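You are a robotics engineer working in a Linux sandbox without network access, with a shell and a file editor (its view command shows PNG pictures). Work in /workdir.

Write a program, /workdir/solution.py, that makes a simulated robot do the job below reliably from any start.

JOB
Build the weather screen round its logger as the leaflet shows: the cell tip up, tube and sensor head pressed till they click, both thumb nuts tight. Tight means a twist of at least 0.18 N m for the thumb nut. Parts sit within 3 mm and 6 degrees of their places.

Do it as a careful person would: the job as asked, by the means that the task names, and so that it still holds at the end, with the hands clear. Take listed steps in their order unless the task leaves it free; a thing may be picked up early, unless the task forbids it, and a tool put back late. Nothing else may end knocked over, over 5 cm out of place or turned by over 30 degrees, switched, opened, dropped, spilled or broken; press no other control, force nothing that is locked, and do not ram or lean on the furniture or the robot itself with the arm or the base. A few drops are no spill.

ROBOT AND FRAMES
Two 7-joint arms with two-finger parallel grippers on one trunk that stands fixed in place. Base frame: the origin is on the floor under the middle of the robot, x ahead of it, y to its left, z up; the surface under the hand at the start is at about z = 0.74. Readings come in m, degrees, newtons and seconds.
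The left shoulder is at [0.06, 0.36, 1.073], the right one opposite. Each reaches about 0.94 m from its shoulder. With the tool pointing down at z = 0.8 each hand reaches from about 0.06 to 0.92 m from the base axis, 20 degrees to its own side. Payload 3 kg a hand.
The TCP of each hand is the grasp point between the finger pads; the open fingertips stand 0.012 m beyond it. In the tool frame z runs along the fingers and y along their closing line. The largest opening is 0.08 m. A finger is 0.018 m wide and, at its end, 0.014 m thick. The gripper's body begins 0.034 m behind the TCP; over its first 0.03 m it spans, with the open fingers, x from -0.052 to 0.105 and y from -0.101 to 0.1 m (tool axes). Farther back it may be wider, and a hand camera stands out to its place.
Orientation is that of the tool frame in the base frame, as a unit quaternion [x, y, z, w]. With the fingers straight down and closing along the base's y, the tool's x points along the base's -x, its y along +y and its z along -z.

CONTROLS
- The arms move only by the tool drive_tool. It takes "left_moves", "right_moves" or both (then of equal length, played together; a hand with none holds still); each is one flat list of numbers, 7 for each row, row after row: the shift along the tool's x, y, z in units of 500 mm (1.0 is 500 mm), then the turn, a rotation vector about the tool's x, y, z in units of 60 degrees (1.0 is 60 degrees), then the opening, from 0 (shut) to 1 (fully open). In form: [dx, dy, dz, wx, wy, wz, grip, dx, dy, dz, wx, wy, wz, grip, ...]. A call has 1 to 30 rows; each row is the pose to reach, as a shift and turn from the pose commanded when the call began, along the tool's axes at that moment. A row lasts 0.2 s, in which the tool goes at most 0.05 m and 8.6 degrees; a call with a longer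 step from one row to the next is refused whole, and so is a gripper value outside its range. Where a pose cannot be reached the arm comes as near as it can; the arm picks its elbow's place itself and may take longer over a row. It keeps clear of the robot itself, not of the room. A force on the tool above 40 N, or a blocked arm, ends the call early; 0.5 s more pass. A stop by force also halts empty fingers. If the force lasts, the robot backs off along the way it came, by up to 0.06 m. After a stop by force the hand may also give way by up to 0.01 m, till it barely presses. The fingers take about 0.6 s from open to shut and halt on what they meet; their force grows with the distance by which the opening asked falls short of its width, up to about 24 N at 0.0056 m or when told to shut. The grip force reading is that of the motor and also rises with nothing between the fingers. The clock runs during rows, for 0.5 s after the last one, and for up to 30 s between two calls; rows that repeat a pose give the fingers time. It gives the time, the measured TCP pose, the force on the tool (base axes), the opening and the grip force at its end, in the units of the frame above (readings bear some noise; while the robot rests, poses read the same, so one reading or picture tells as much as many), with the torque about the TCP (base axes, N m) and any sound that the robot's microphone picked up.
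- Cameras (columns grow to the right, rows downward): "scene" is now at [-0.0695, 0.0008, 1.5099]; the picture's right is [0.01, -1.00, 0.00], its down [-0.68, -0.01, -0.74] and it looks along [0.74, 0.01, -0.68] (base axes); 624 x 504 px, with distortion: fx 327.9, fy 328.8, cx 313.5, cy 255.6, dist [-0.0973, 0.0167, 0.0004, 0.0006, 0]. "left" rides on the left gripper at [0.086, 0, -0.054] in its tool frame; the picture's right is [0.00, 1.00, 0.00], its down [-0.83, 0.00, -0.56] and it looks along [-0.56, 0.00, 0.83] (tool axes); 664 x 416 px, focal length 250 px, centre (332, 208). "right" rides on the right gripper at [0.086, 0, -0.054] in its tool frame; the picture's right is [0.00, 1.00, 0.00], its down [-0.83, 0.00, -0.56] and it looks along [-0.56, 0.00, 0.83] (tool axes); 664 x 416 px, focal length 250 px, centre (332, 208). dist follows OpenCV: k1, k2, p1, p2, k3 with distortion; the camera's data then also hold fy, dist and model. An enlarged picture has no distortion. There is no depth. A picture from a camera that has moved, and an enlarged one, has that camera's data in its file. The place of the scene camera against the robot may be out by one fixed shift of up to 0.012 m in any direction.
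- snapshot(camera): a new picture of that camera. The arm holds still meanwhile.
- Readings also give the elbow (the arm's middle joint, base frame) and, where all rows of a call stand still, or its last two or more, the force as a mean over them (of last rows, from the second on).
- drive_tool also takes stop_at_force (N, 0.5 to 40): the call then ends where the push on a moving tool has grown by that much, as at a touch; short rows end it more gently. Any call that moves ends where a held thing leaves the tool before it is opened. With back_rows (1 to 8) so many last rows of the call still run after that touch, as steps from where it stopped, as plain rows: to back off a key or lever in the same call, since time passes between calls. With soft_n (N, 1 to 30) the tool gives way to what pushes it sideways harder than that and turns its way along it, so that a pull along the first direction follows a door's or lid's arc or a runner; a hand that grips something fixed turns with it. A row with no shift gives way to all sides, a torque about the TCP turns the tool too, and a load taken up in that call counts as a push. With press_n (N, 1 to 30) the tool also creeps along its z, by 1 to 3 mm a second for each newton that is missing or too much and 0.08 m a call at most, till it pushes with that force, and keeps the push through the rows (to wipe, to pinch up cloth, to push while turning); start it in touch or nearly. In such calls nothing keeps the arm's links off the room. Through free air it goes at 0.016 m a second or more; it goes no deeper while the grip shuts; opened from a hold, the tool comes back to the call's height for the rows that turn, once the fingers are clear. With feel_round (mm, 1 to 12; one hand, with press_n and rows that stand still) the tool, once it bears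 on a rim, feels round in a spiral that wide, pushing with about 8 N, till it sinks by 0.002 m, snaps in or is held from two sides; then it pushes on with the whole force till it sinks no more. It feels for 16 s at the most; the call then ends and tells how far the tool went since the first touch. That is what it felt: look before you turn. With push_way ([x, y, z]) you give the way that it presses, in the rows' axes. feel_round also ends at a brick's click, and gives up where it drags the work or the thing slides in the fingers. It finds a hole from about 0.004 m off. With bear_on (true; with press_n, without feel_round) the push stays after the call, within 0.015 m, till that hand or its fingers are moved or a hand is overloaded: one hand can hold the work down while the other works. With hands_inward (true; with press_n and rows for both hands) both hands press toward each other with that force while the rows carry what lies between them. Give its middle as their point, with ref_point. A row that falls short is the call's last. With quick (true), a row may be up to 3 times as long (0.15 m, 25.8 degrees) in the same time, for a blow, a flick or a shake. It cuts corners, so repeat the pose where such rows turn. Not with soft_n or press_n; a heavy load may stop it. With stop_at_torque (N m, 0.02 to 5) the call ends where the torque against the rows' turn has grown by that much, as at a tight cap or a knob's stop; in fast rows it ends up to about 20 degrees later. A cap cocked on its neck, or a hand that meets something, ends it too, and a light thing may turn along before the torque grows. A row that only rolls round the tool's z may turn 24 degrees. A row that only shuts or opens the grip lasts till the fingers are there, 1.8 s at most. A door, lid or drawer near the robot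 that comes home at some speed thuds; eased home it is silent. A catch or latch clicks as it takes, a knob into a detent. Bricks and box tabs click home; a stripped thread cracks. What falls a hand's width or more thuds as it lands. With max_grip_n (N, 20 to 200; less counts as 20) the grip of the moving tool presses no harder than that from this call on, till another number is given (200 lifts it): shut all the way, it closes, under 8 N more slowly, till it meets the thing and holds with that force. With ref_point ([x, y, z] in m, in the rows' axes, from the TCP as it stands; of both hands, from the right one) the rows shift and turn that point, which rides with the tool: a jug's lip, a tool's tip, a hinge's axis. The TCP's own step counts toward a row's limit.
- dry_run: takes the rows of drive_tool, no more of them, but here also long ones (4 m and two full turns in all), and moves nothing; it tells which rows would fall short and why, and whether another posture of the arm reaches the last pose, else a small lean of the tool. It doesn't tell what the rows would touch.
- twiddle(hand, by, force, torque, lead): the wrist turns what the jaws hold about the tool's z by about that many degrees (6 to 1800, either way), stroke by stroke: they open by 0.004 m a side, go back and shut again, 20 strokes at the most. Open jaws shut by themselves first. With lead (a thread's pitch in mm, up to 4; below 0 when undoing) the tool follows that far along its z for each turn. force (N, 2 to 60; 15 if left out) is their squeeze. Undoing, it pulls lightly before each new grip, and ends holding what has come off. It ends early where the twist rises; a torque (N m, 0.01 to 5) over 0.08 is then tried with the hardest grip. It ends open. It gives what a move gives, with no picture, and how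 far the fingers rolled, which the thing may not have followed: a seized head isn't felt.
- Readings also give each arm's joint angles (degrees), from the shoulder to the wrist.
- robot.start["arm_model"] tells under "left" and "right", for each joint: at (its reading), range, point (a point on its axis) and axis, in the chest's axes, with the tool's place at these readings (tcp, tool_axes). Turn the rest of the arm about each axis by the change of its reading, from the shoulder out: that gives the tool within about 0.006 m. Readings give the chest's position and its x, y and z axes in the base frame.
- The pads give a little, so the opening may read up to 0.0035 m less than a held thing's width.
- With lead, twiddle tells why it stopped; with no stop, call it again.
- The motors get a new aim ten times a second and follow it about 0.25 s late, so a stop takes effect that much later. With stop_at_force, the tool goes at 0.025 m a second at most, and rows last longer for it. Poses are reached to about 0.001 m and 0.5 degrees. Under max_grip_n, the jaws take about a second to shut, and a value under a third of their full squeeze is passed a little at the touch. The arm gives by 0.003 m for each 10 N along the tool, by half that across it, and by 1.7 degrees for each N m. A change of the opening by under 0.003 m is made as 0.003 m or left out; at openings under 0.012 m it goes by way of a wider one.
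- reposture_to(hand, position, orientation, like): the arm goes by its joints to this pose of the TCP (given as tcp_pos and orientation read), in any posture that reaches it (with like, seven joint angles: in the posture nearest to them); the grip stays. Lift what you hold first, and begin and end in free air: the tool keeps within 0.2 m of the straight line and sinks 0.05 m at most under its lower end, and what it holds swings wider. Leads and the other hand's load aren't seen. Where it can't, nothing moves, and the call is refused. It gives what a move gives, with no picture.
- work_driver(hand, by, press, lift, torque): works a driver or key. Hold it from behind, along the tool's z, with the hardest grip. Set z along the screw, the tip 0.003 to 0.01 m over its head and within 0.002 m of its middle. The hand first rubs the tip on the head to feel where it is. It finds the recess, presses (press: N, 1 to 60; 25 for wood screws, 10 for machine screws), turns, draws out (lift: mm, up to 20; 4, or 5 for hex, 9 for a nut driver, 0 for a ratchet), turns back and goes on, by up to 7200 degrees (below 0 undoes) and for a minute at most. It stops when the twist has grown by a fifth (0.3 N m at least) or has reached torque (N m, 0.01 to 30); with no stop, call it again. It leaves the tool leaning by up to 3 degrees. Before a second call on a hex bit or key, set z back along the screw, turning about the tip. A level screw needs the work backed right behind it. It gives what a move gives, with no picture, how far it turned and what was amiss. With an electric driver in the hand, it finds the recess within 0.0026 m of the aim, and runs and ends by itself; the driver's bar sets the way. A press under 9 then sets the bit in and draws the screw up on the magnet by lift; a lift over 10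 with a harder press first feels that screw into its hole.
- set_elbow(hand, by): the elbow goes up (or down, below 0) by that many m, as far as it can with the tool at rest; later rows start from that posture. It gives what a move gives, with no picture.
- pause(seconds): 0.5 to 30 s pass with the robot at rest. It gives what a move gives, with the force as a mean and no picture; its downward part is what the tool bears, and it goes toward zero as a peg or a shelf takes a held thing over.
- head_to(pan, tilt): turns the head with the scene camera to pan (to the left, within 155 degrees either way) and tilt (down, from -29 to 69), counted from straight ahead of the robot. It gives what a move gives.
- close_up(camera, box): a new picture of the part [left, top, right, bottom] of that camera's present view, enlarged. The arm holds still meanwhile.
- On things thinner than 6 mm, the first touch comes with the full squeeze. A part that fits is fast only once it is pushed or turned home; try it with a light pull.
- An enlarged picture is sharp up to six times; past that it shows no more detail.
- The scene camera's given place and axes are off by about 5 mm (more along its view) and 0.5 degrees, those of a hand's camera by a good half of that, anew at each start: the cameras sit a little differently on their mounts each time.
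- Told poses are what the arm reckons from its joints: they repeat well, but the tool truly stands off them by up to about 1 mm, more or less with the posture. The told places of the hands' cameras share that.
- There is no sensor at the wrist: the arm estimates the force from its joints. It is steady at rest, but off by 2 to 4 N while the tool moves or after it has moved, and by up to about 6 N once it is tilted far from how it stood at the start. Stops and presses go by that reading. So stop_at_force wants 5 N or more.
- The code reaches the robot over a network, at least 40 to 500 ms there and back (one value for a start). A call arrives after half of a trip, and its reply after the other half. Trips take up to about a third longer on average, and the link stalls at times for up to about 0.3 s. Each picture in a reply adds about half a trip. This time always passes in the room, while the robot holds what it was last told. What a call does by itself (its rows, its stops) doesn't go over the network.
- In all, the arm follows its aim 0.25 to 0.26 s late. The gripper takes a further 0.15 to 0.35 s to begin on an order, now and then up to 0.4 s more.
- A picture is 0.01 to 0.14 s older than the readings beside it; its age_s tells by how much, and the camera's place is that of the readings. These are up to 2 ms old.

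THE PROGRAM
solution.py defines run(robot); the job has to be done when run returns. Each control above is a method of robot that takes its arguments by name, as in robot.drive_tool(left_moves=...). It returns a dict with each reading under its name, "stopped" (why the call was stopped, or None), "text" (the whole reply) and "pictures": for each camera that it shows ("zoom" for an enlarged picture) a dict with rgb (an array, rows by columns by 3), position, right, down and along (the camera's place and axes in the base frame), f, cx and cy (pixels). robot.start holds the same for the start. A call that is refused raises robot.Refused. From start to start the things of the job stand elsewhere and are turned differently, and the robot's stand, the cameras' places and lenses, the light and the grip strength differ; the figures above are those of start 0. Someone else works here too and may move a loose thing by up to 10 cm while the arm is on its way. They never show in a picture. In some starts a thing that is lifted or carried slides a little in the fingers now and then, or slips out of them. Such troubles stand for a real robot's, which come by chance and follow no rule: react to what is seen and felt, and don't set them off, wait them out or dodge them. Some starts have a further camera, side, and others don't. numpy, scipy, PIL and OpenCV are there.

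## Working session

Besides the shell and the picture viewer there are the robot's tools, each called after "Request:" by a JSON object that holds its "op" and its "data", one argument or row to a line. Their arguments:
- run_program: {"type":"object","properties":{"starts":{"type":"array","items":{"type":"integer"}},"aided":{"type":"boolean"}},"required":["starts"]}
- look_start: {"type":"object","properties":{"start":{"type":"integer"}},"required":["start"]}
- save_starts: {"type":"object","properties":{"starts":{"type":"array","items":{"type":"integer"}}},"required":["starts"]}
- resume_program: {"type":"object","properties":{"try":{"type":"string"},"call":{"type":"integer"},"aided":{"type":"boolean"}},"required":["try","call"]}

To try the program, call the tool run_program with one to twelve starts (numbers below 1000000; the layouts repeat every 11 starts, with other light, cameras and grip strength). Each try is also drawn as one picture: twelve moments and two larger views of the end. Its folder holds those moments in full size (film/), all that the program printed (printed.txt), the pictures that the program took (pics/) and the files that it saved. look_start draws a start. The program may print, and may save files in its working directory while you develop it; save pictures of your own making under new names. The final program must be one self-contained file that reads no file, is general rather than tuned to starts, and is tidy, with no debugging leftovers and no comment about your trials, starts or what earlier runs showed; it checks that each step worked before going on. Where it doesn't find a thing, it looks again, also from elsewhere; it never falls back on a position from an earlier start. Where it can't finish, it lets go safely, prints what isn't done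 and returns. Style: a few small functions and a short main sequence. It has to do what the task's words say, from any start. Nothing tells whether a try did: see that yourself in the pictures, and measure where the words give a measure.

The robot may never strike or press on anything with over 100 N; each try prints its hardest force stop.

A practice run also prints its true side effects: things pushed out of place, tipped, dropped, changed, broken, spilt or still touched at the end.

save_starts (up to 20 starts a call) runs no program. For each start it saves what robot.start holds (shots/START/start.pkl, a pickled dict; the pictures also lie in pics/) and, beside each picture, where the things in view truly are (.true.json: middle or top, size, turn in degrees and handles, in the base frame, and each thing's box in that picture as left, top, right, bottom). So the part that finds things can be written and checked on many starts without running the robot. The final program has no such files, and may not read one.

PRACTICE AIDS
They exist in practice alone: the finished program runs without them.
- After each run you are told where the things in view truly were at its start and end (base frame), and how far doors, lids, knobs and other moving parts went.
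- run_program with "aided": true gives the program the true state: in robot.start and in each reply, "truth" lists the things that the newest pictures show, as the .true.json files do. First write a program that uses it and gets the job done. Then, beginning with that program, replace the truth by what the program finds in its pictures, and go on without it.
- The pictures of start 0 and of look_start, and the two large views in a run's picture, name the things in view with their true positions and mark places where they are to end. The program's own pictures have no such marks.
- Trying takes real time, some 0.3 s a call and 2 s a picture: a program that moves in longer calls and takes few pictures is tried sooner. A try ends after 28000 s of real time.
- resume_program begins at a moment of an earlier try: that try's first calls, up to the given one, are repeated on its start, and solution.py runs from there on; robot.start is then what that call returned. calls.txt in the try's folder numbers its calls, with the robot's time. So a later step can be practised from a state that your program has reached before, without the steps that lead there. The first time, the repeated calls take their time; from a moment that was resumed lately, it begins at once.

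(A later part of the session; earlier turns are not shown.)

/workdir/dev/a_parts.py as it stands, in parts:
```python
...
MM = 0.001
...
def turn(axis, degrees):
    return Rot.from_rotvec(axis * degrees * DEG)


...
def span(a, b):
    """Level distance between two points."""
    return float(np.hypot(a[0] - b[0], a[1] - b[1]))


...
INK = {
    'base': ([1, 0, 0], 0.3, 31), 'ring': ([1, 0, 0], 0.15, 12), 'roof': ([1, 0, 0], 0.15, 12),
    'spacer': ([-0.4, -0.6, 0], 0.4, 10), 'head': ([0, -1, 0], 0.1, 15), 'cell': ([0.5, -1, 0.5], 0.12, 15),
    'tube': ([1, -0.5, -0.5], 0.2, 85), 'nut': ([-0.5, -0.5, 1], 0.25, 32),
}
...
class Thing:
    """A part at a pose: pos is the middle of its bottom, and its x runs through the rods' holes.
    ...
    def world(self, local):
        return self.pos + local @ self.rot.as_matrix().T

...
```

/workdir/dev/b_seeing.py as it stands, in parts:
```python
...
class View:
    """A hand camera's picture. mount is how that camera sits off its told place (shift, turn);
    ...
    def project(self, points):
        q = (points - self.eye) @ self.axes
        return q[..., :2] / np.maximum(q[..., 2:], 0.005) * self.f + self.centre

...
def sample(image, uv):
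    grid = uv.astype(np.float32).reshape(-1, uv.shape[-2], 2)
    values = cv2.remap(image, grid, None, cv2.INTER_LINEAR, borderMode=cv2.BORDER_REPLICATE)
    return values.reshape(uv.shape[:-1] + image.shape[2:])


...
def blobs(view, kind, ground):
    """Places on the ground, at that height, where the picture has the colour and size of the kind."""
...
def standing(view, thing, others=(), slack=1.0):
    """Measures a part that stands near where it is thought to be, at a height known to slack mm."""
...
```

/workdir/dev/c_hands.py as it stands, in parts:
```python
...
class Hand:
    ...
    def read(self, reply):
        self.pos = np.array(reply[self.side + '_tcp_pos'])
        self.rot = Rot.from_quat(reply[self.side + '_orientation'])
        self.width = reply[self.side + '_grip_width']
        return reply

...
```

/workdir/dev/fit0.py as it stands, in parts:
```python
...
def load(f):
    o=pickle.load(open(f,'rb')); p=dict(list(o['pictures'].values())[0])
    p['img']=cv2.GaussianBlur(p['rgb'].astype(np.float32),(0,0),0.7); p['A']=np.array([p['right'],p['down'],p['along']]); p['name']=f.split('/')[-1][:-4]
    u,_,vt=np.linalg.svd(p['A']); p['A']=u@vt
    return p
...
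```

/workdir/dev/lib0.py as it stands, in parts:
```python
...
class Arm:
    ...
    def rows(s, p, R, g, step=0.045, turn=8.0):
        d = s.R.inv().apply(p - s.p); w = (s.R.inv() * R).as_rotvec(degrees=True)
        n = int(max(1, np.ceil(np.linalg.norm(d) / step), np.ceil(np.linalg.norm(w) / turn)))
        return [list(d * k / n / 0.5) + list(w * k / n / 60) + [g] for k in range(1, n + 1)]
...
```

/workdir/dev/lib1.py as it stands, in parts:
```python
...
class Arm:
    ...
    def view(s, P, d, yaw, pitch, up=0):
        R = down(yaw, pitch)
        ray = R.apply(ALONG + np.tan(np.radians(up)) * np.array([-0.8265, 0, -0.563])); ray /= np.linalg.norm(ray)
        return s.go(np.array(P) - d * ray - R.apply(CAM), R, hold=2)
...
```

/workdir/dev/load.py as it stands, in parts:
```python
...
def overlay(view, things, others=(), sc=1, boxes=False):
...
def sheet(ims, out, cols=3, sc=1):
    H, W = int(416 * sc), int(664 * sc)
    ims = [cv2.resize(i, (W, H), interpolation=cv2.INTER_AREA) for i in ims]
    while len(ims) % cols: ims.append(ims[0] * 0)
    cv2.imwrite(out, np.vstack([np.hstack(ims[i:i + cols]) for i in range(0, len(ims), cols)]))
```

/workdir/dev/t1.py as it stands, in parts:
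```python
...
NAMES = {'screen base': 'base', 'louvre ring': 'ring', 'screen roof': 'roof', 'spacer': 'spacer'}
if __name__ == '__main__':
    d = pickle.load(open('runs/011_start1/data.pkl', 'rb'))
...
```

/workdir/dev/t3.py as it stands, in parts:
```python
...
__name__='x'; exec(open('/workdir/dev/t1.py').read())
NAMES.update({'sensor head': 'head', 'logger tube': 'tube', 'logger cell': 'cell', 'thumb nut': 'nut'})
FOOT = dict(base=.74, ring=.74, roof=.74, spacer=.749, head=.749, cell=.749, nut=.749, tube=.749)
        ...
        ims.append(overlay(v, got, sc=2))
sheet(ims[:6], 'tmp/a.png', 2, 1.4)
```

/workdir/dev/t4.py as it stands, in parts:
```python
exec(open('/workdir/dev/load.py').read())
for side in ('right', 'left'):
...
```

Request:
{"op": "run_program", "data": {
  "starts": [11,14,17,18,20]
}}

```text
start 11: the program ran to its end; ended at 73 s after 47 calls; force stops 0; side effects: none; picture: runs/012_start11/film.png
truly, at the start (base frame, m): screen base middle [0.764, -0.023, 0.808], turned -74.0 degrees; louvre ring middle [0.648, 0.175, 0.752], turned -85.0 degrees; louvre ring middle [0.671, 0.38, 0.752], turned -109.0 degrees; louvre ring middle [0.82, 0.162, 0.752], turned -72.0 degrees; louvre ring middle [0.86, 0.353, 0.752], turned -105.0 degrees; screen roof middle [0.806, -0.226, 0.759], turned -79.0 degrees; spacer middle [0.603, -0.176, 0.757], turned -87.0 degrees; spacer middle [0.606, -0.226, 0.757], turned -87.0 degrees; spacer middle [0.609, -0.276, 0.757], turned -87.0 degrees; spacer middle [0.612, -0.326, 0.757], turned -87.0 degrees; spacer middle [0.615, -0.376, 0.757], turned -87.0 degrees; spacer middle [0.653, -0.173, 0.757], turned -87.0 degrees; spacer middle [0.656, -0.223, 0.757], turned -87.0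 degrees; spacer middle [0.659, -0.273, 0.757], turned -87.0 degrees; spacer middle [0.662, -0.323, 0.757], turned -87.0 degrees; spacer middle [0.665, -0.373, 0.757], turned -87.0 degrees
truly, at the end (base frame, m): screen base middle [0.764, -0.023, 0.808], turned -74.0 degrees; louvre ring middle [0.648, 0.175, 0.752], turned -85.0 degrees; louvre ring middle [0.671, 0.38, 0.752], turned -109.0 degrees; louvre ring middle [0.82, 0.162, 0.752], turned -72.0 degrees; louvre ring middle [0.86, 0.353, 0.752], turned -105.0 degrees; screen roof middle [0.806, -0.226, 0.759], turned -79.0 degrees; spacer middle [0.603, -0.176, 0.757], turned -87.0 degrees; spacer middle [0.606, -0.226, 0.757], turned -87.0 degrees; spacer middle [0.609, -0.276, 0.757], turned -87.0 degrees; spacer middle [0.612, -0.326, 0.757], turned -87.0 degrees; spacer middle [0.615, -0.376, 0.757], turned -87.0 degrees; spacer middle [0.653, -0.173, 0.757], turned -87.0 degrees; spacer middle [0.656, -0.223, 0.757], turned -87.0 degrees; spacer middle [0.659, -0.273, 0.757], turned -87.0 degrees; spacer middle [0.662, -0.323, 0.757], turned -87.0 degrees; spacer middle [0.665, -0.373, 0.757], turned -87.0 degrees
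right [ 2.2 -1.9 -7.7 -1.8 -0.8  2.5] [764.1 -23.6 740.8] -74.63
left [ 1.  -3.5 -2.2 -6.  -1.8 -0. ] [762.8 -23.6 739.6] -74.42

start 14: the program ran to its end; ended at 64 s after 46 calls; force stops 0; side effects: none; picture: runs/012_start14/film.png
truly, at the start (base frame, m): screen base middle [0.77, -0.018, 0.808], turned -96.0 degrees; louvre ring middle [0.649, 0.16, 0.752], turned -82.0 degrees; louvre ring middle [0.669, 0.332, 0.752], turned -102.0 degrees; louvre ring middle [0.839, 0.166, 0.752], turned -78.0 degrees; louvre ring middle [0.856, 0.367, 0.752], turned -94.0 degrees; screen roof middle [0.848, -0.204, 0.759], turned -90.0 degrees; spacer middle [0.643, -0.163, 0.757], turned -100.0 degrees; spacer middle [0.634, -0.212, 0.757], turned -100.0 degrees; spacer middle [0.625, -0.262, 0.757], turned -100.0 degrees; spacer middle [0.616, -0.311, 0.757], turned -100.0 degrees; spacer middle [0.607, -0.36, 0.757], turned -100.0 degrees; spacer middle [0.693, -0.172, 0.757], turned -100.0 degrees; spacer middle [0.684, -0.221, 0.757], turned -100.0 degrees; spacer middle [0.675, -0.271, 0.757], turned -100.0 degrees; spacer middle [0.666, -0.32, 0.757], turned -100.0 degrees; spacer middle [0.657, -0.369, 0.757], turned -100.0 degrees
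truly, at the end (base frame, m): screen base middle [0.77, -0.018, 0.808], turned -96.0 degrees; louvre ring middle [0.649, 0.16, 0.752], turned -82.0 degrees; louvre ring middle [0.669, 0.332, 0.752], turned -102.0 degrees; louvre ring middle [0.839, 0.166, 0.752], turned -78.0 degrees; louvre ring middle [0.856, 0.367, 0.752], turned -94.0 degrees; screen roof middle [0.848, -0.204, 0.759], turned -90.0 degrees; spacer middle [0.643, -0.163, 0.757], turned -100.0 degrees; spacer middle [0.634, -0.212, 0.757], turned -100.0 degrees; spacer middle [0.625, -0.262, 0.757], turned -100.0 degrees; spacer middle [0.616, -0.311, 0.757], turned -100.0 degrees; spacer middle [0.607, -0.36, 0.757], turned -100.0 degrees; spacer middle [0.693, -0.172, 0.757], turned -100.0 degrees; spacer middle [0.684, -0.221, 0.757], turned -100.0 degrees; spacer middle [0.675, -0.271, 0.757], turned -100.0 degrees; spacer middle [0.666, -0.32, 0.757], turned -100.0 degrees; spacer middle [0.657, -0.369, 0.757], turned -100.0 degrees
right [ 0.9 -2.9 -1.9 -2.3  1.4 -1.6] [769.9 -18.3 740.2] -96.34
left [-2.4 -0.1 -7.2 -0.7  7.7 -4.4] [769.4 -18.  740.3] -96.25

start 17: the program ran to its end; ended at 61 s after 46 calls; force stops 0; side effects: none; picture: runs/012_start17/film.png
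truly, at the start (base frame, m): screen base middle [0.788, -0.02, 0.808], turned -79.0 degrees; louvre ring middle [0.667, 0.161, 0.752], turned -81.0 degrees; louvre ring middle [0.666, 0.337, 0.752], turned -98.0 degrees; louvre ring middle [0.845, 0.17, 0.752], turned -70.0 degrees; louvre ring middle [0.826, 0.366, 0.752], turned -83.0 degrees; screen roof middle [0.808, -0.203, 0.759], turned -77.0 degrees; spacer middle [0.607, -0.129, 0.757], turned -88.0 degrees; spacer middle [0.609, -0.179, 0.757], turned -88.0 degrees; spacer middle [0.611, -0.229, 0.757], turned -88.0 degrees; spacer middle [0.613, -0.279, 0.757], turned -88.0 degrees; spacer middle [0.615, -0.329, 0.757], turned -88.0 degrees; spacer middle [0.657, -0.127, 0.757], turned -88.0 degrees; spacer middle [0.659, -0.177, 0.757], turned -88.0 degrees; spacer middle [0.661, -0.227, 0.757], turned -88.0 degrees; spacer middle [0.663, -0.277, 0.757], turned -88.0 degrees; spacer middle [0.665, -0.327, 0.757], turned -88.0 degrees
truly, at the end (base frame, m): screen base middle [0.788, -0.02, 0.808], turned -79.0 degrees; louvre ring middle [0.667, 0.161, 0.752], turned -81.0 degrees; louvre ring middle [0.666, 0.337, 0.752], turned -98.0 degrees; louvre ring middle [0.845, 0.17, 0.752], turned -70.0 degrees; louvre ring middle [0.826, 0.366, 0.752], turned -83.0 degrees; screen roof middle [0.808, -0.203, 0.759], turned -77.0 degrees; spacer middle [0.607, -0.129, 0.757], turned -88.0 degrees; spacer middle [0.609, -0.179, 0.757], turned -88.0 degrees; spacer middle [0.611, -0.229, 0.757], turned -88.0 degrees; spacer middle [0.613, -0.279, 0.757], turned -88.0 degrees; spacer middle [0.615, -0.329, 0.757], turned -88.0 degrees; spacer middle [0.657, -0.127, 0.757], turned -88.0 degrees; spacer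 middle [0.659, -0.177, 0.757], turned -88.0 degrees; spacer middle [0.661, -0.227, 0.757], turned -88.0 degrees; spacer middle [0.663, -0.277, 0.757], turned -88.0 degrees; spacer middle [0.665, -0.327, 0.757], turned -88.0 degrees
right [-0.5  1.2 -2.9  2.9  0.8 -1.8] [789.3 -19.7 741.6] -79.0
left [ 4.1  3.5 -6.4 -1.1 -8.1  5.5] [789.  -18.6 741.8] -79.49

start 18: the program ran to its end; ended at 64 s after 47 calls; force stops 0; side effects: none; picture: runs/012_start18/film.png
truly, at the start (base frame, m): screen base middle [0.746, -0.01, 0.808], turned -84.0 degrees; louvre ring middle [0.675, 0.17, 0.752], turned -82.0 degrees; louvre ring middle [0.688, 0.368, 0.752], turned -90.0 degrees; louvre ring middle [0.845, 0.17, 0.752], turned -70.0 degrees; louvre ring middle [0.851, 0.389, 0.752], turned -76.0 degrees; screen roof middle [0.859, -0.219, 0.759], turned -81.0 degrees; spacer middle [0.656, -0.15, 0.757], turned -97.0 degrees; spacer middle [0.651, -0.199, 0.757], turned -97.0 degrees; spacer middle [0.645, -0.249, 0.757], turned -97.0 degrees; spacer middle [0.639, -0.299, 0.757], turned -97.0 degrees; spacer middle [0.633, -0.348, 0.757], turned -97.0 degrees; spacer middle [0.706, -0.155, 0.757], turned -97.0 degrees; spacer middle [0.7, -0.205, 0.757], turned -97.0 degrees; spacer middle [0.695, -0.255, 0.757], turned -97.0 degrees; spacer middle [0.689, -0.304, 0.757], turned -97.0 degrees; spacer middle [0.683, -0.354, 0.757], turned -97.0 degrees
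truly, at the end (base frame, m): screen base middle [0.746, -0.01, 0.808], turned -84.0 degrees; louvre ring middle [0.675, 0.17, 0.752], turned -82.0 degrees; louvre ring middle [0.688, 0.368, 0.752], turned -90.0 degrees; louvre ring middle [0.845, 0.17, 0.752], turned -70.0 degrees; louvre ring middle [0.851, 0.389, 0.752], turned -76.0 degrees; screen roof middle [0.859, -0.219, 0.759], turned -81.0 degrees; spacer middle [0.656, -0.15, 0.757], turned -97.0 degrees; spacer middle [0.651, -0.199, 0.757], turned -97.0 degrees; spacer middle [0.645, -0.249, 0.757], turned -97.0 degrees; spacer middle [0.639, -0.299, 0.757], turned -97.0 degrees; spacer middle [0.633, -0.348, 0.757], turned -97.0 degrees; spacer middle [0.706, -0.155, 0.757], turned -97.0 degrees; spacer middle [0.7, -0.205, 0.757], turned -97.0 degrees; spacer middle [0.695, -0.255, 0.757], turned -97.0 degrees; spacer middle [0.689, -0.304, 0.757], turned -97.0 degrees; spacer middle [0.683, -0.354, 0.757], turned -97.0 degrees
right [-1.4 -4.7 -5.5 -7.2  4.8 -2.8] [745.5  -9.1 740. ] -83.16
left [-3.1 -0.2 -3.5  2.3  5.6  3.4] [745.5  -9.6 740.5] -83.56

start 20: the program ran to its end; ended at 64 s after 47 calls; force stops 0; side effects: none; picture: runs/012_start20/film.png
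truly, at the start (base frame, m): screen base middle [0.754, -0.026, 0.808], turned -102.0 degrees; louvre ring middle [0.671, 0.172, 0.752], turned -92.0 degrees; louvre ring middle [0.656, 0.35, 0.752], turned -105.0 degrees; louvre ring middle [0.839, 0.171, 0.752], turned -69.0 degrees; louvre ring middle [0.85, 0.378, 0.752], turned -101.0 degrees; screen roof middle [0.913, -0.172, 0.759], turned -89.0 degrees; spacer middle [0.646, -0.201, 0.757], turned -100.0 degrees; spacer middle [0.638, -0.25, 0.757], turned -100.0 degrees; spacer middle [0.629, -0.299, 0.757], turned -100.0 degrees; spacer middle [0.621, -0.349, 0.757], turned -100.0 degrees; spacer middle [0.613, -0.398, 0.757], turned -100.0 degrees; spacer middle [0.695, -0.209, 0.757], turned -100.0 degrees; spacer middle [0.687, -0.258, 0.757], turned -100.0 degrees; spacer middle [0.679, -0.308, 0.757], turned -100.0 degrees; spacer middle [0.67, -0.357, 0.757], turned -100.0 degrees; spacer middle [0.662, -0.406, 0.757], turned -100.0 degrees
truly, at the end (base frame, m): screen base middle [0.754, -0.026, 0.808], turned -102.0 degrees; louvre ring middle [0.671, 0.172, 0.752], turned -92.0 degrees; louvre ring middle [0.656, 0.35, 0.752], turned -105.0 degrees; louvre ring middle [0.839, 0.171, 0.752], turned -69.0 degrees; louvre ring middle [0.85, 0.378, 0.752], turned -101.0 degrees; screen roof middle [0.913, -0.172, 0.759], turned -89.0 degrees; spacer middle [0.646, -0.201, 0.757], turned -100.0 degrees; spacer middle [0.638, -0.25, 0.757], turned -100.0 degrees; spacer middle [0.629, -0.299, 0.757], turned -100.0 degrees; spacer middle [0.621, -0.349, 0.757], turned -100.0 degrees; spacer middle [0.613, -0.398, 0.757], turned -100.0 degrees; spacer middle [0.695, -0.209, 0.757], turned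 -100.0 degrees; spacer middle [0.687, -0.258, 0.757], turned -100.0 degrees; spacer middle [0.679, -0.308, 0.757], turned -100.0 degrees; spacer middle [0.67, -0.357, 0.757], turned -100.0 degrees; spacer middle [0.662, -0.406, 0.757], turned -100.0 degrees
right [ 0.2 -1.9  0.8 -1.3 -1.8 -9.3] [754.6 -26.2 740.3] -101.71
left [ 0.4  1.3 -2.8 -2.5 -5.8  9.8] [753.4 -26.6 740.8] -102.17
```

```bash
cd /workdir && cat > dev/t5.py <<'EOF'
exec(open('/workdir/dev/load.py').read())
NAMES = {'screen base': 'base', 'louvre ring': 'ring', 'screen roof': 'roof', 'spacer': 'spacer', 'sensor head': 'head', 'logger tube': 'tube', 'logger cell': 'cell', 'thumb nut': 'nut'}
def truth_of(k):
    T = []
    for f in glob.glob(f'shots/{k % 11}/pics/*.true.json'): T += json.load(open(f))['things']
    if k % 11:
        for e in pickle.load(open(f'runs/011_start{k % 11}/data.pkl', 'rb')): T += e['truth']
    return [t for t in T if t['name'] in NAMES]
def colours(view, th):
    h = INK[th.kind][2] * MM; r = th.solid.radius
    a = np.linspace(0, 2 * np.pi, 24, endpoint=False); c = np.c_[np.cos(a), np.sin(a), 0 * a]
    body = np.median(sample(view.log, view.project(th.world(c * r * 0.7 + h * Z))), 0)
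    mid = np.median(sample(view.log, view.project(th.world(c * r * 0.12 + h * Z))), 0)
    ground = np.median(sample(view.log, view.project(th.world(c * (r + 6 * MM)))), 0)
    table = np.median(view.log[::4, ::4].reshape(-1, 3), 0)
    f = lambda v: f'[{v[1]-table[1]:5.2f} {v[0]-v[1]:5.2f} {v[2]-v[1]:5.2f}]'
    return f(body) + f(mid) + f(ground)
if __name__ == '__main__':
    ims = []; rows = {}
    for k in (11, 14, 17, 18, 20):
        log = pickle.load(open(f'runs/012_start{k}/log.pkl', 'rb')); T = truth_of(k)
        for i in (6, 7, 13, 14):
            side, pic, mount, hands = log[i]; v = View(pic, mount, hands); got = []
            for kind in ('ring', 'roof', 'spacer', 'head', 'cell', 'nut', 'tube'):
                t0 = time.time(); c = blobs(v, kind, .74 + (0 if kind in ('ring', 'roof') else .009))
                for p in c[:16]:
                    th, q = standing(v, Thing(kind, p))
                    near = [t for t in T if span(t['centre'], th.pos) < 0.006]
                    name = NAMES[near[0]['name']] if near else '-'
                    if q > 0.4 or name == kind: rows.setdefault(kind, []).append((name == kind, q, f"{k} {i} {name:6} q={q:.2f} d={span(near[0]['centre'], th.pos)*1000 if near else 0:.1f} {(th.pos[:2]*1000).round()} {colours(v, th)}"))
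                    if q > 0.5: got.append(th)
            if k in (17,): ims.append(overlay(v, got))
        if k == 17:
            for i in (15, 16):
                side, pic, mount, hands = log[i]; ims.append(overlay(View(pic, mount, hands), [Thing('base', [.789, -.0192, .7417], turn(Z, -79.2))]))
    for kind, r in rows.items():
        good = sorted([x for x in r if x[0]], key=lambda x: x[1]); bad = sorted([x for x in r if not x[0]], key=lambda x: -x[1])
        print(kind, len(good), len(bad))
        for x in good[:3] + good[-1:]: print('  +', x[2])
        for x in bad[:7]: print('  -', x[2])
    sheet(ims, 'tmp/a.png', 2, 1)
EOF
time python dev/t5.py
```

```text
ring 20 7
  + 20 13 ring   q=0.82 d=1.4 [671. 171.] [ 0.52 -0.04 -0.01][-0.69 -0.33 -0.02][-0.02 -0.35 -0.03]
  + 17 13 ring   q=0.83 d=1.8 [668. 160.] [ 0.51 -0.02  0.04][-0.86 -0.29 -0.00][ 0.01 -0.33  0.03]
  + 20 14 ring   q=0.83 d=1.1 [851. 377.] [ 0.48 -0.04 -0.02][-0.56 -0.34 -0.02][-0.02 -0.37 -0.04]
  + 11 14 ring   q=0.88 d=0.8 [860. 353.] [ 0.48  0.01 -0.04][-0.55 -0.27 -0.06][-0.04 -0.31 -0.06]
  - 14 7 roof   q=0.65 d=1.5 [ 849. -203.] [ 0.41  0.02 -0.04][ 0.40  0.02 -0.04][-0.09 -0.30 -0.05]
  - 20 7 roof   q=0.61 d=1.1 [ 914. -171.] [ 0.41 -0.05  0.01][ 0.40 -0.05  0.00][-0.10 -0.38 -0.01]
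  - 11 6 roof   q=0.60 d=3.3 [ 809. -227.] [ 0.40  0.03 -0.04][ 0.43  0.03 -0.05][-0.10 -0.30 -0.06]
  - 17 7 roof   q=0.60 d=2.4 [ 810. -202.] [ 0.45 -0.01  0.03][ 0.48 -0.01  0.03][-0.08 -0.32  0.03]
  - 17 6 roof   q=0.58 d=4.0 [ 812. -202.] [ 0.41 -0.02  0.02][ 0.37 -0.02  0.02][-0.08 -0.30  0.01]
  - 11 7 roof   q=0.58 d=1.7 [ 808. -226.] [ 0.46  0.03 -0.03][ 0.49  0.03 -0.03][-0.06 -0.29 -0.05]
  - 18 7 roof   q=0.54 d=1.6 [ 860. -218.] [ 0.42  0.00 -0.03][ 0.43 -0.00 -0.04][-0.08 -0.33 -0.05]
roof 7 20
  + 11 7 roof   q=0.75 d=1.7 [ 808. -226.] [ 0.46  0.03 -0.03][ 0.49  0.03 -0.03][-0.06 -0.29 -0.05]
  + 20 7 roof   q=0.75 d=1.0 [ 914. -171.] [ 0.41 -0.05  0.01][ 0.40 -0.05  0.00][-0.10 -0.38 -0.01]
  + 18 7 roof   q=0.76 d=1.5 [ 860. -218.] [ 0.42  0.00 -0.03][ 0.43 -0.00 -0.04][-0.08 -0.33 -0.05]
  + 14 7 roof   q=0.89 d=1.4 [ 849. -203.] [ 0.41  0.02 -0.04][ 0.40  0.02 -0.04][-0.09 -0.30 -0.05]
  - 11 14 ring   q=0.76 d=0.7 [860. 353.] [ 0.48  0.01 -0.04][-0.55 -0.27 -0.06][-0.04 -0.31 -0.06]
  - 11 13 ring   q=0.74 d=0.3 [671. 380.] [ 0.47  0.01 -0.04][-0.51 -0.29 -0.05][-0.03 -0.33 -0.06]
  - 18 14 ring   q=0.74 d=0.6 [852. 389.] [ 0.46 -0.05 -0.01][-0.46 -0.35 -0.02][-0.04 -0.37 -0.03]
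  - 17 14 ring   q=0.72 d=2.6 [828. 367.] [ 0.47 -0.02  0.04][-0.60 -0.29  0.02][-0.02 -0.34  0.03]
  - 14 14 ring   q=0.70 d=0.2 [856. 367.] [ 0.48  0.02 -0.03][-0.48 -0.25 -0.04][-0.04 -0.29 -0.06]
  - 18 13 ring   q=0.70 d=1.5 [689. 368.] [ 0.46 -0.05 -0.01][-0.46 -0.35 -0.01][-0.04 -0.38 -0.02]
  - 14 13 ring   q=0.69 d=0.2 [669. 332.] [ 0.50  0.02 -0.04][-0.51 -0.26 -0.05][ 0.00 -0.30 -0.05]
spacer 50 58
  + 11 6 spacer q=0.88 d=0.5 [ 613. -326.] [-0.85  0.03 -0.04][-1.16  0.13 -0.19][ 0.06  0.17 -0.27]
  + 18 6 spacer q=0.89 d=1.6 [ 640. -298.] [-0.90  0.01 -0.04][-1.18  0.08 -0.14][ 0.13  0.14 -0.28]
  + 20 6 spacer q=0.89 d=0.7 [ 679. -307.] [-1.01  0.00 -0.03][-1.37 -0.01 -0.06][ 0.17  0.06 -0.23]
  + 18 6 spacer q=1.00 d=2.3 [ 656. -148.] [-1.05  0.01 -0.06][-1.18 -0.02 -0.00][ 0.00  0.16 -0.32]
  - 11 7 -      q=0.93 d=0.0 [1048. -203.] [-0.57 -0.24  0.37][-0.58 -0.25  0.40][ 0.16  0.04 -0.09]
  - 11 7 -      q=0.92 d=0.0 [1053. -252.] [-0.58 -0.25  0.38][-0.57 -0.27  0.39][ 0.27  0.04 -0.09]
  - 17 6 cell   q=0.78 d=4.7 [ 835. -389.] [-0.74  0.25  0.35][-0.47  0.13 -0.00][-0.02  0.15 -0.17]
  - 14 6 cell   q=0.73 d=2.8 [ 814. -369.] [-0.86  0.31  0.25][-0.42  0.15 -0.08][ 0.03  0.16 -0.28]
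  - 18 6 cell   q=0.73 d=2.8 [ 798. -380.] [-0.56  0.21  0.13][-0.23  0.10 -0.15][ 0.00  0.15 -0.24]
  - 17 7 cell   q=0.72 d=5.7 [ 835. -391.] [-0.61  0.29  0.55][-0.33  0.12  0.34][ 0.08  0.13 -0.16]
  - 18 6 cell   q=0.69 d=3.7 [ 800. -380.] [-0.57  0.20  0.17][-0.12  0.07 -0.20][-0.02  0.15 -0.25]
head 4 44
  + 18 7 head   q=0.47 d=2.5 [ 798. -440.] [ 0.01 -0.04  0.02][ 0.02 -0.04  0.02][ 0.04  0.10 -0.06]
  + 14 7 head   q=0.53 d=2.3 [ 797. -427.] [ 0.02 -0.02  0.02][ 0.02 -0.02  0.02][ 0.04  0.14 -0.03]
  + 18 6 head   q=0.98 d=1.3 [ 800. -441.] [-0.39 -0.02 -0.01][-0.02 -0.03  0.02][-0.02  0.09 -0.14]
  + 14 6 head   q=1.00 d=1.5 [ 799. -429.] [-0.05 -0.02  0.02][ 0.00 -0.02  0.02][ 0.01  0.10 -0.10]
  - 20 6 -      q=0.92 d=0.0 [ 801. -463.] [-0.84 -0.01 -0.01][-0.07 -0.09  0.06][-0.03  0.01 -0.14]
  - 11 6 -      q=0.84 d=0.0 [ 789. -421.] [-0.05 -0.00  0.02][-0.04  0.00  0.01][ 0.01  0.11 -0.14]
  - 11 7 -      q=0.74 d=0.0 [ 885. -354.] [-0.50 -0.35  0.46][-0.46 -0.36  0.47][-0.18  0.16 -0.07]
  - 18 7 -      q=0.71 d=0.0 [ 857. -395.] [-0.33 -0.32  0.42][-0.30 -0.32  0.42][-0.01  0.12 -0.15]
  - 20 7 -      q=0.69 d=0.0 [ 832. -400.] [-0.29 -0.37  0.44][-0.29 -0.37  0.45][ 0.08  0.08 -0.15]
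  - 14 7 -      q=0.68 d=0.0 [ 920. -423.] [-0.36 -0.31  0.40][-0.33 -0.31  0.42][-0.02  0.16 -0.07]
  - 18 6 -      q=0.67 d=0.0 [ 530. -414.] [-1.21  0.03 -0.10][-0.63  0.02 -0.08][-0.60  0.03 -0.08]
cell 9 9
  + 18 6 cell   q=0.68 d=3.0 [ 799. -380.] [-0.36  0.14  0.06][-0.33  0.12  0.02][ 0.02  0.15 -0.26]
  + 18 6 cell   q=0.68 d=3.0 [ 799. -380.] [-0.36  0.14  0.06][-0.33  0.12  0.02][ 0.02  0.15 -0.26]
  + 17 6 cell   q=0.77 d=4.8 [ 835. -389.] [-0.36  0.13  0.10][-0.31  0.10  0.00][-0.01  0.15 -0.17]
  + 14 7 cell   q=0.90 d=1.3 [ 812. -369.] [-0.47  0.24  0.37][-0.56  0.27  0.49][ 0.05  0.16 -0.14]
  - 20 7 -      q=0.91 d=0.0 [ 773. -409.] [-0.36  0.14  0.38][-0.39  0.13  0.44][ 0.10  0.08 -0.13]
  - 11 6 -      q=0.80 d=0.0 [ 770. -362.] [-0.33  0.18  0.12][-0.49  0.23  0.23][ 0.03  0.18 -0.23]
  - 11 6 -      q=0.78 d=0.0 [ 770. -362.] [-0.33  0.18  0.11][-0.49  0.23  0.23][ 0.03  0.18 -0.23]
  - 11 7 -      q=0.72 d=0.0 [ 768. -361.] [-0.58  0.33  0.49][-0.41  0.16  0.26][ 0.11  0.17 -0.22]
  - 20 6 -      q=0.71 d=0.0 [ 773. -408.] [-0.44  0.12  0.15][-0.36  0.08  0.05][ 0.04  0.10 -0.25]
  - 20 6 -      q=0.71 d=0.0 [ 773. -408.] [-0.44  0.12  0.15][-0.36  0.08  0.05][ 0.04  0.10 -0.25]
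  - 20 7 -      q=0.53 d=0.0 [ 946. -490.] [-1.93  1.05 -0.56][-2.07  1.04 -0.45][-0.71  0.48 -0.60]
nut 4 15
  + 18 7 nut    q=0.76 d=1.6 [ 906. -403.] [-0.45 -0.33  0.43][-0.42 -0.35  0.44][-0.04  0.13 -0.22]
  + 18 7 nut    q=0.91 d=1.3 [ 851. -392.] [-0.33 -0.32  0.42][-0.31 -0.32  0.42][-0.06  0.14 -0.10]
  + 14 7 nut    q=0.98 d=2.6 [ 911. -419.] [-0.34 -0.31  0.42][-0.33 -0.31  0.42][ 0.02  0.15 -0.19]
  + 14 7 nut    q=0.98 d=1.8 [ 862. -394.] [-0.35 -0.26  0.39][-0.33 -0.27  0.39][-0.07  0.17 -0.16]
  - 20 6 -      q=0.98 d=0.0 [ 827. -396.] [-0.44 -0.45  0.52][-0.44 -0.45  0.51][ 0.07  0.10 -0.28]
  - 11 6 -      q=0.93 d=0.0 [ 825. -358.] [-0.46 -0.35  0.46][-0.47 -0.34  0.46][ 0.01  0.18 -0.31]
  - 20 7 -      q=0.92 d=0.0 [ 881. -385.] [-0.52 -0.42  0.47][-0.48 -0.42  0.47][-0.08  0.09 -0.03]
  - 11 7 -      q=0.89 d=0.0 [ 879. -352.] [-0.49 -0.35  0.46][-0.47 -0.36  0.47][-0.06  0.18 -0.11]
  - 17 7 -      q=0.86 d=0.0 [ 931. -338.] [-0.41 -0.34  0.51][-0.41 -0.37  0.53][ 0.07  0.13 -0.11]
  - 20 7 -      q=0.85 d=0.0 [ 827. -397.] [-0.29 -0.36  0.45][-0.28 -0.37  0.45][ 0.07  0.08 -0.16]
  - 11 7 -      q=0.84 d=0.0 [ 823. -357.] [-0.36 -0.29  0.42][-0.37 -0.28  0.43][ 0.02  0.19 -0.21]
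tube 1 5
  + 18 7 tube   q=0.70 d=2.8 [ 888. -459.] [-0.78  0.60 -0.65][-0.45  0.55 -0.54][-0.27  0.24 -0.27]
  + 18 7 tube   q=0.70 d=2.8 [ 888. -459.] [-0.78  0.60 -0.65][-0.45  0.55 -0.54][-0.27  0.24 -0.27]
  - 11 7 -      q=0.77 d=0.0 [ 882. -414.] [-0.78  0.60 -0.70][-0.79  0.67 -0.71][-0.39  0.34 -0.38]
  - 20 7 -      q=0.68 d=0.0 [ 888. -442.] [-0.88  0.47 -0.51][-0.52  0.51 -0.64][-0.42  0.12 -0.23]
  - 18 7 -      q=0.66 d=0.0 [ 716. -193.] [ 0.12  0.13 -0.27][ 0.11  0.13 -0.28][ 0.18  0.13 -0.27]
  - 14 7 -      q=0.62 d=0.0 [ 885. -474.] [-0.96  0.63 -0.68][-2.15  1.02 -0.35][-0.41  0.23 -0.38]
  - 17 7 -      q=0.59 d=0.0 [ 961. -396.] [-0.82  0.58 -0.64][-2.22  1.02 -0.30][-0.53  0.19 -0.31]
real	0m45.078s
user	0m44.943s
sys	0m0.324s
```

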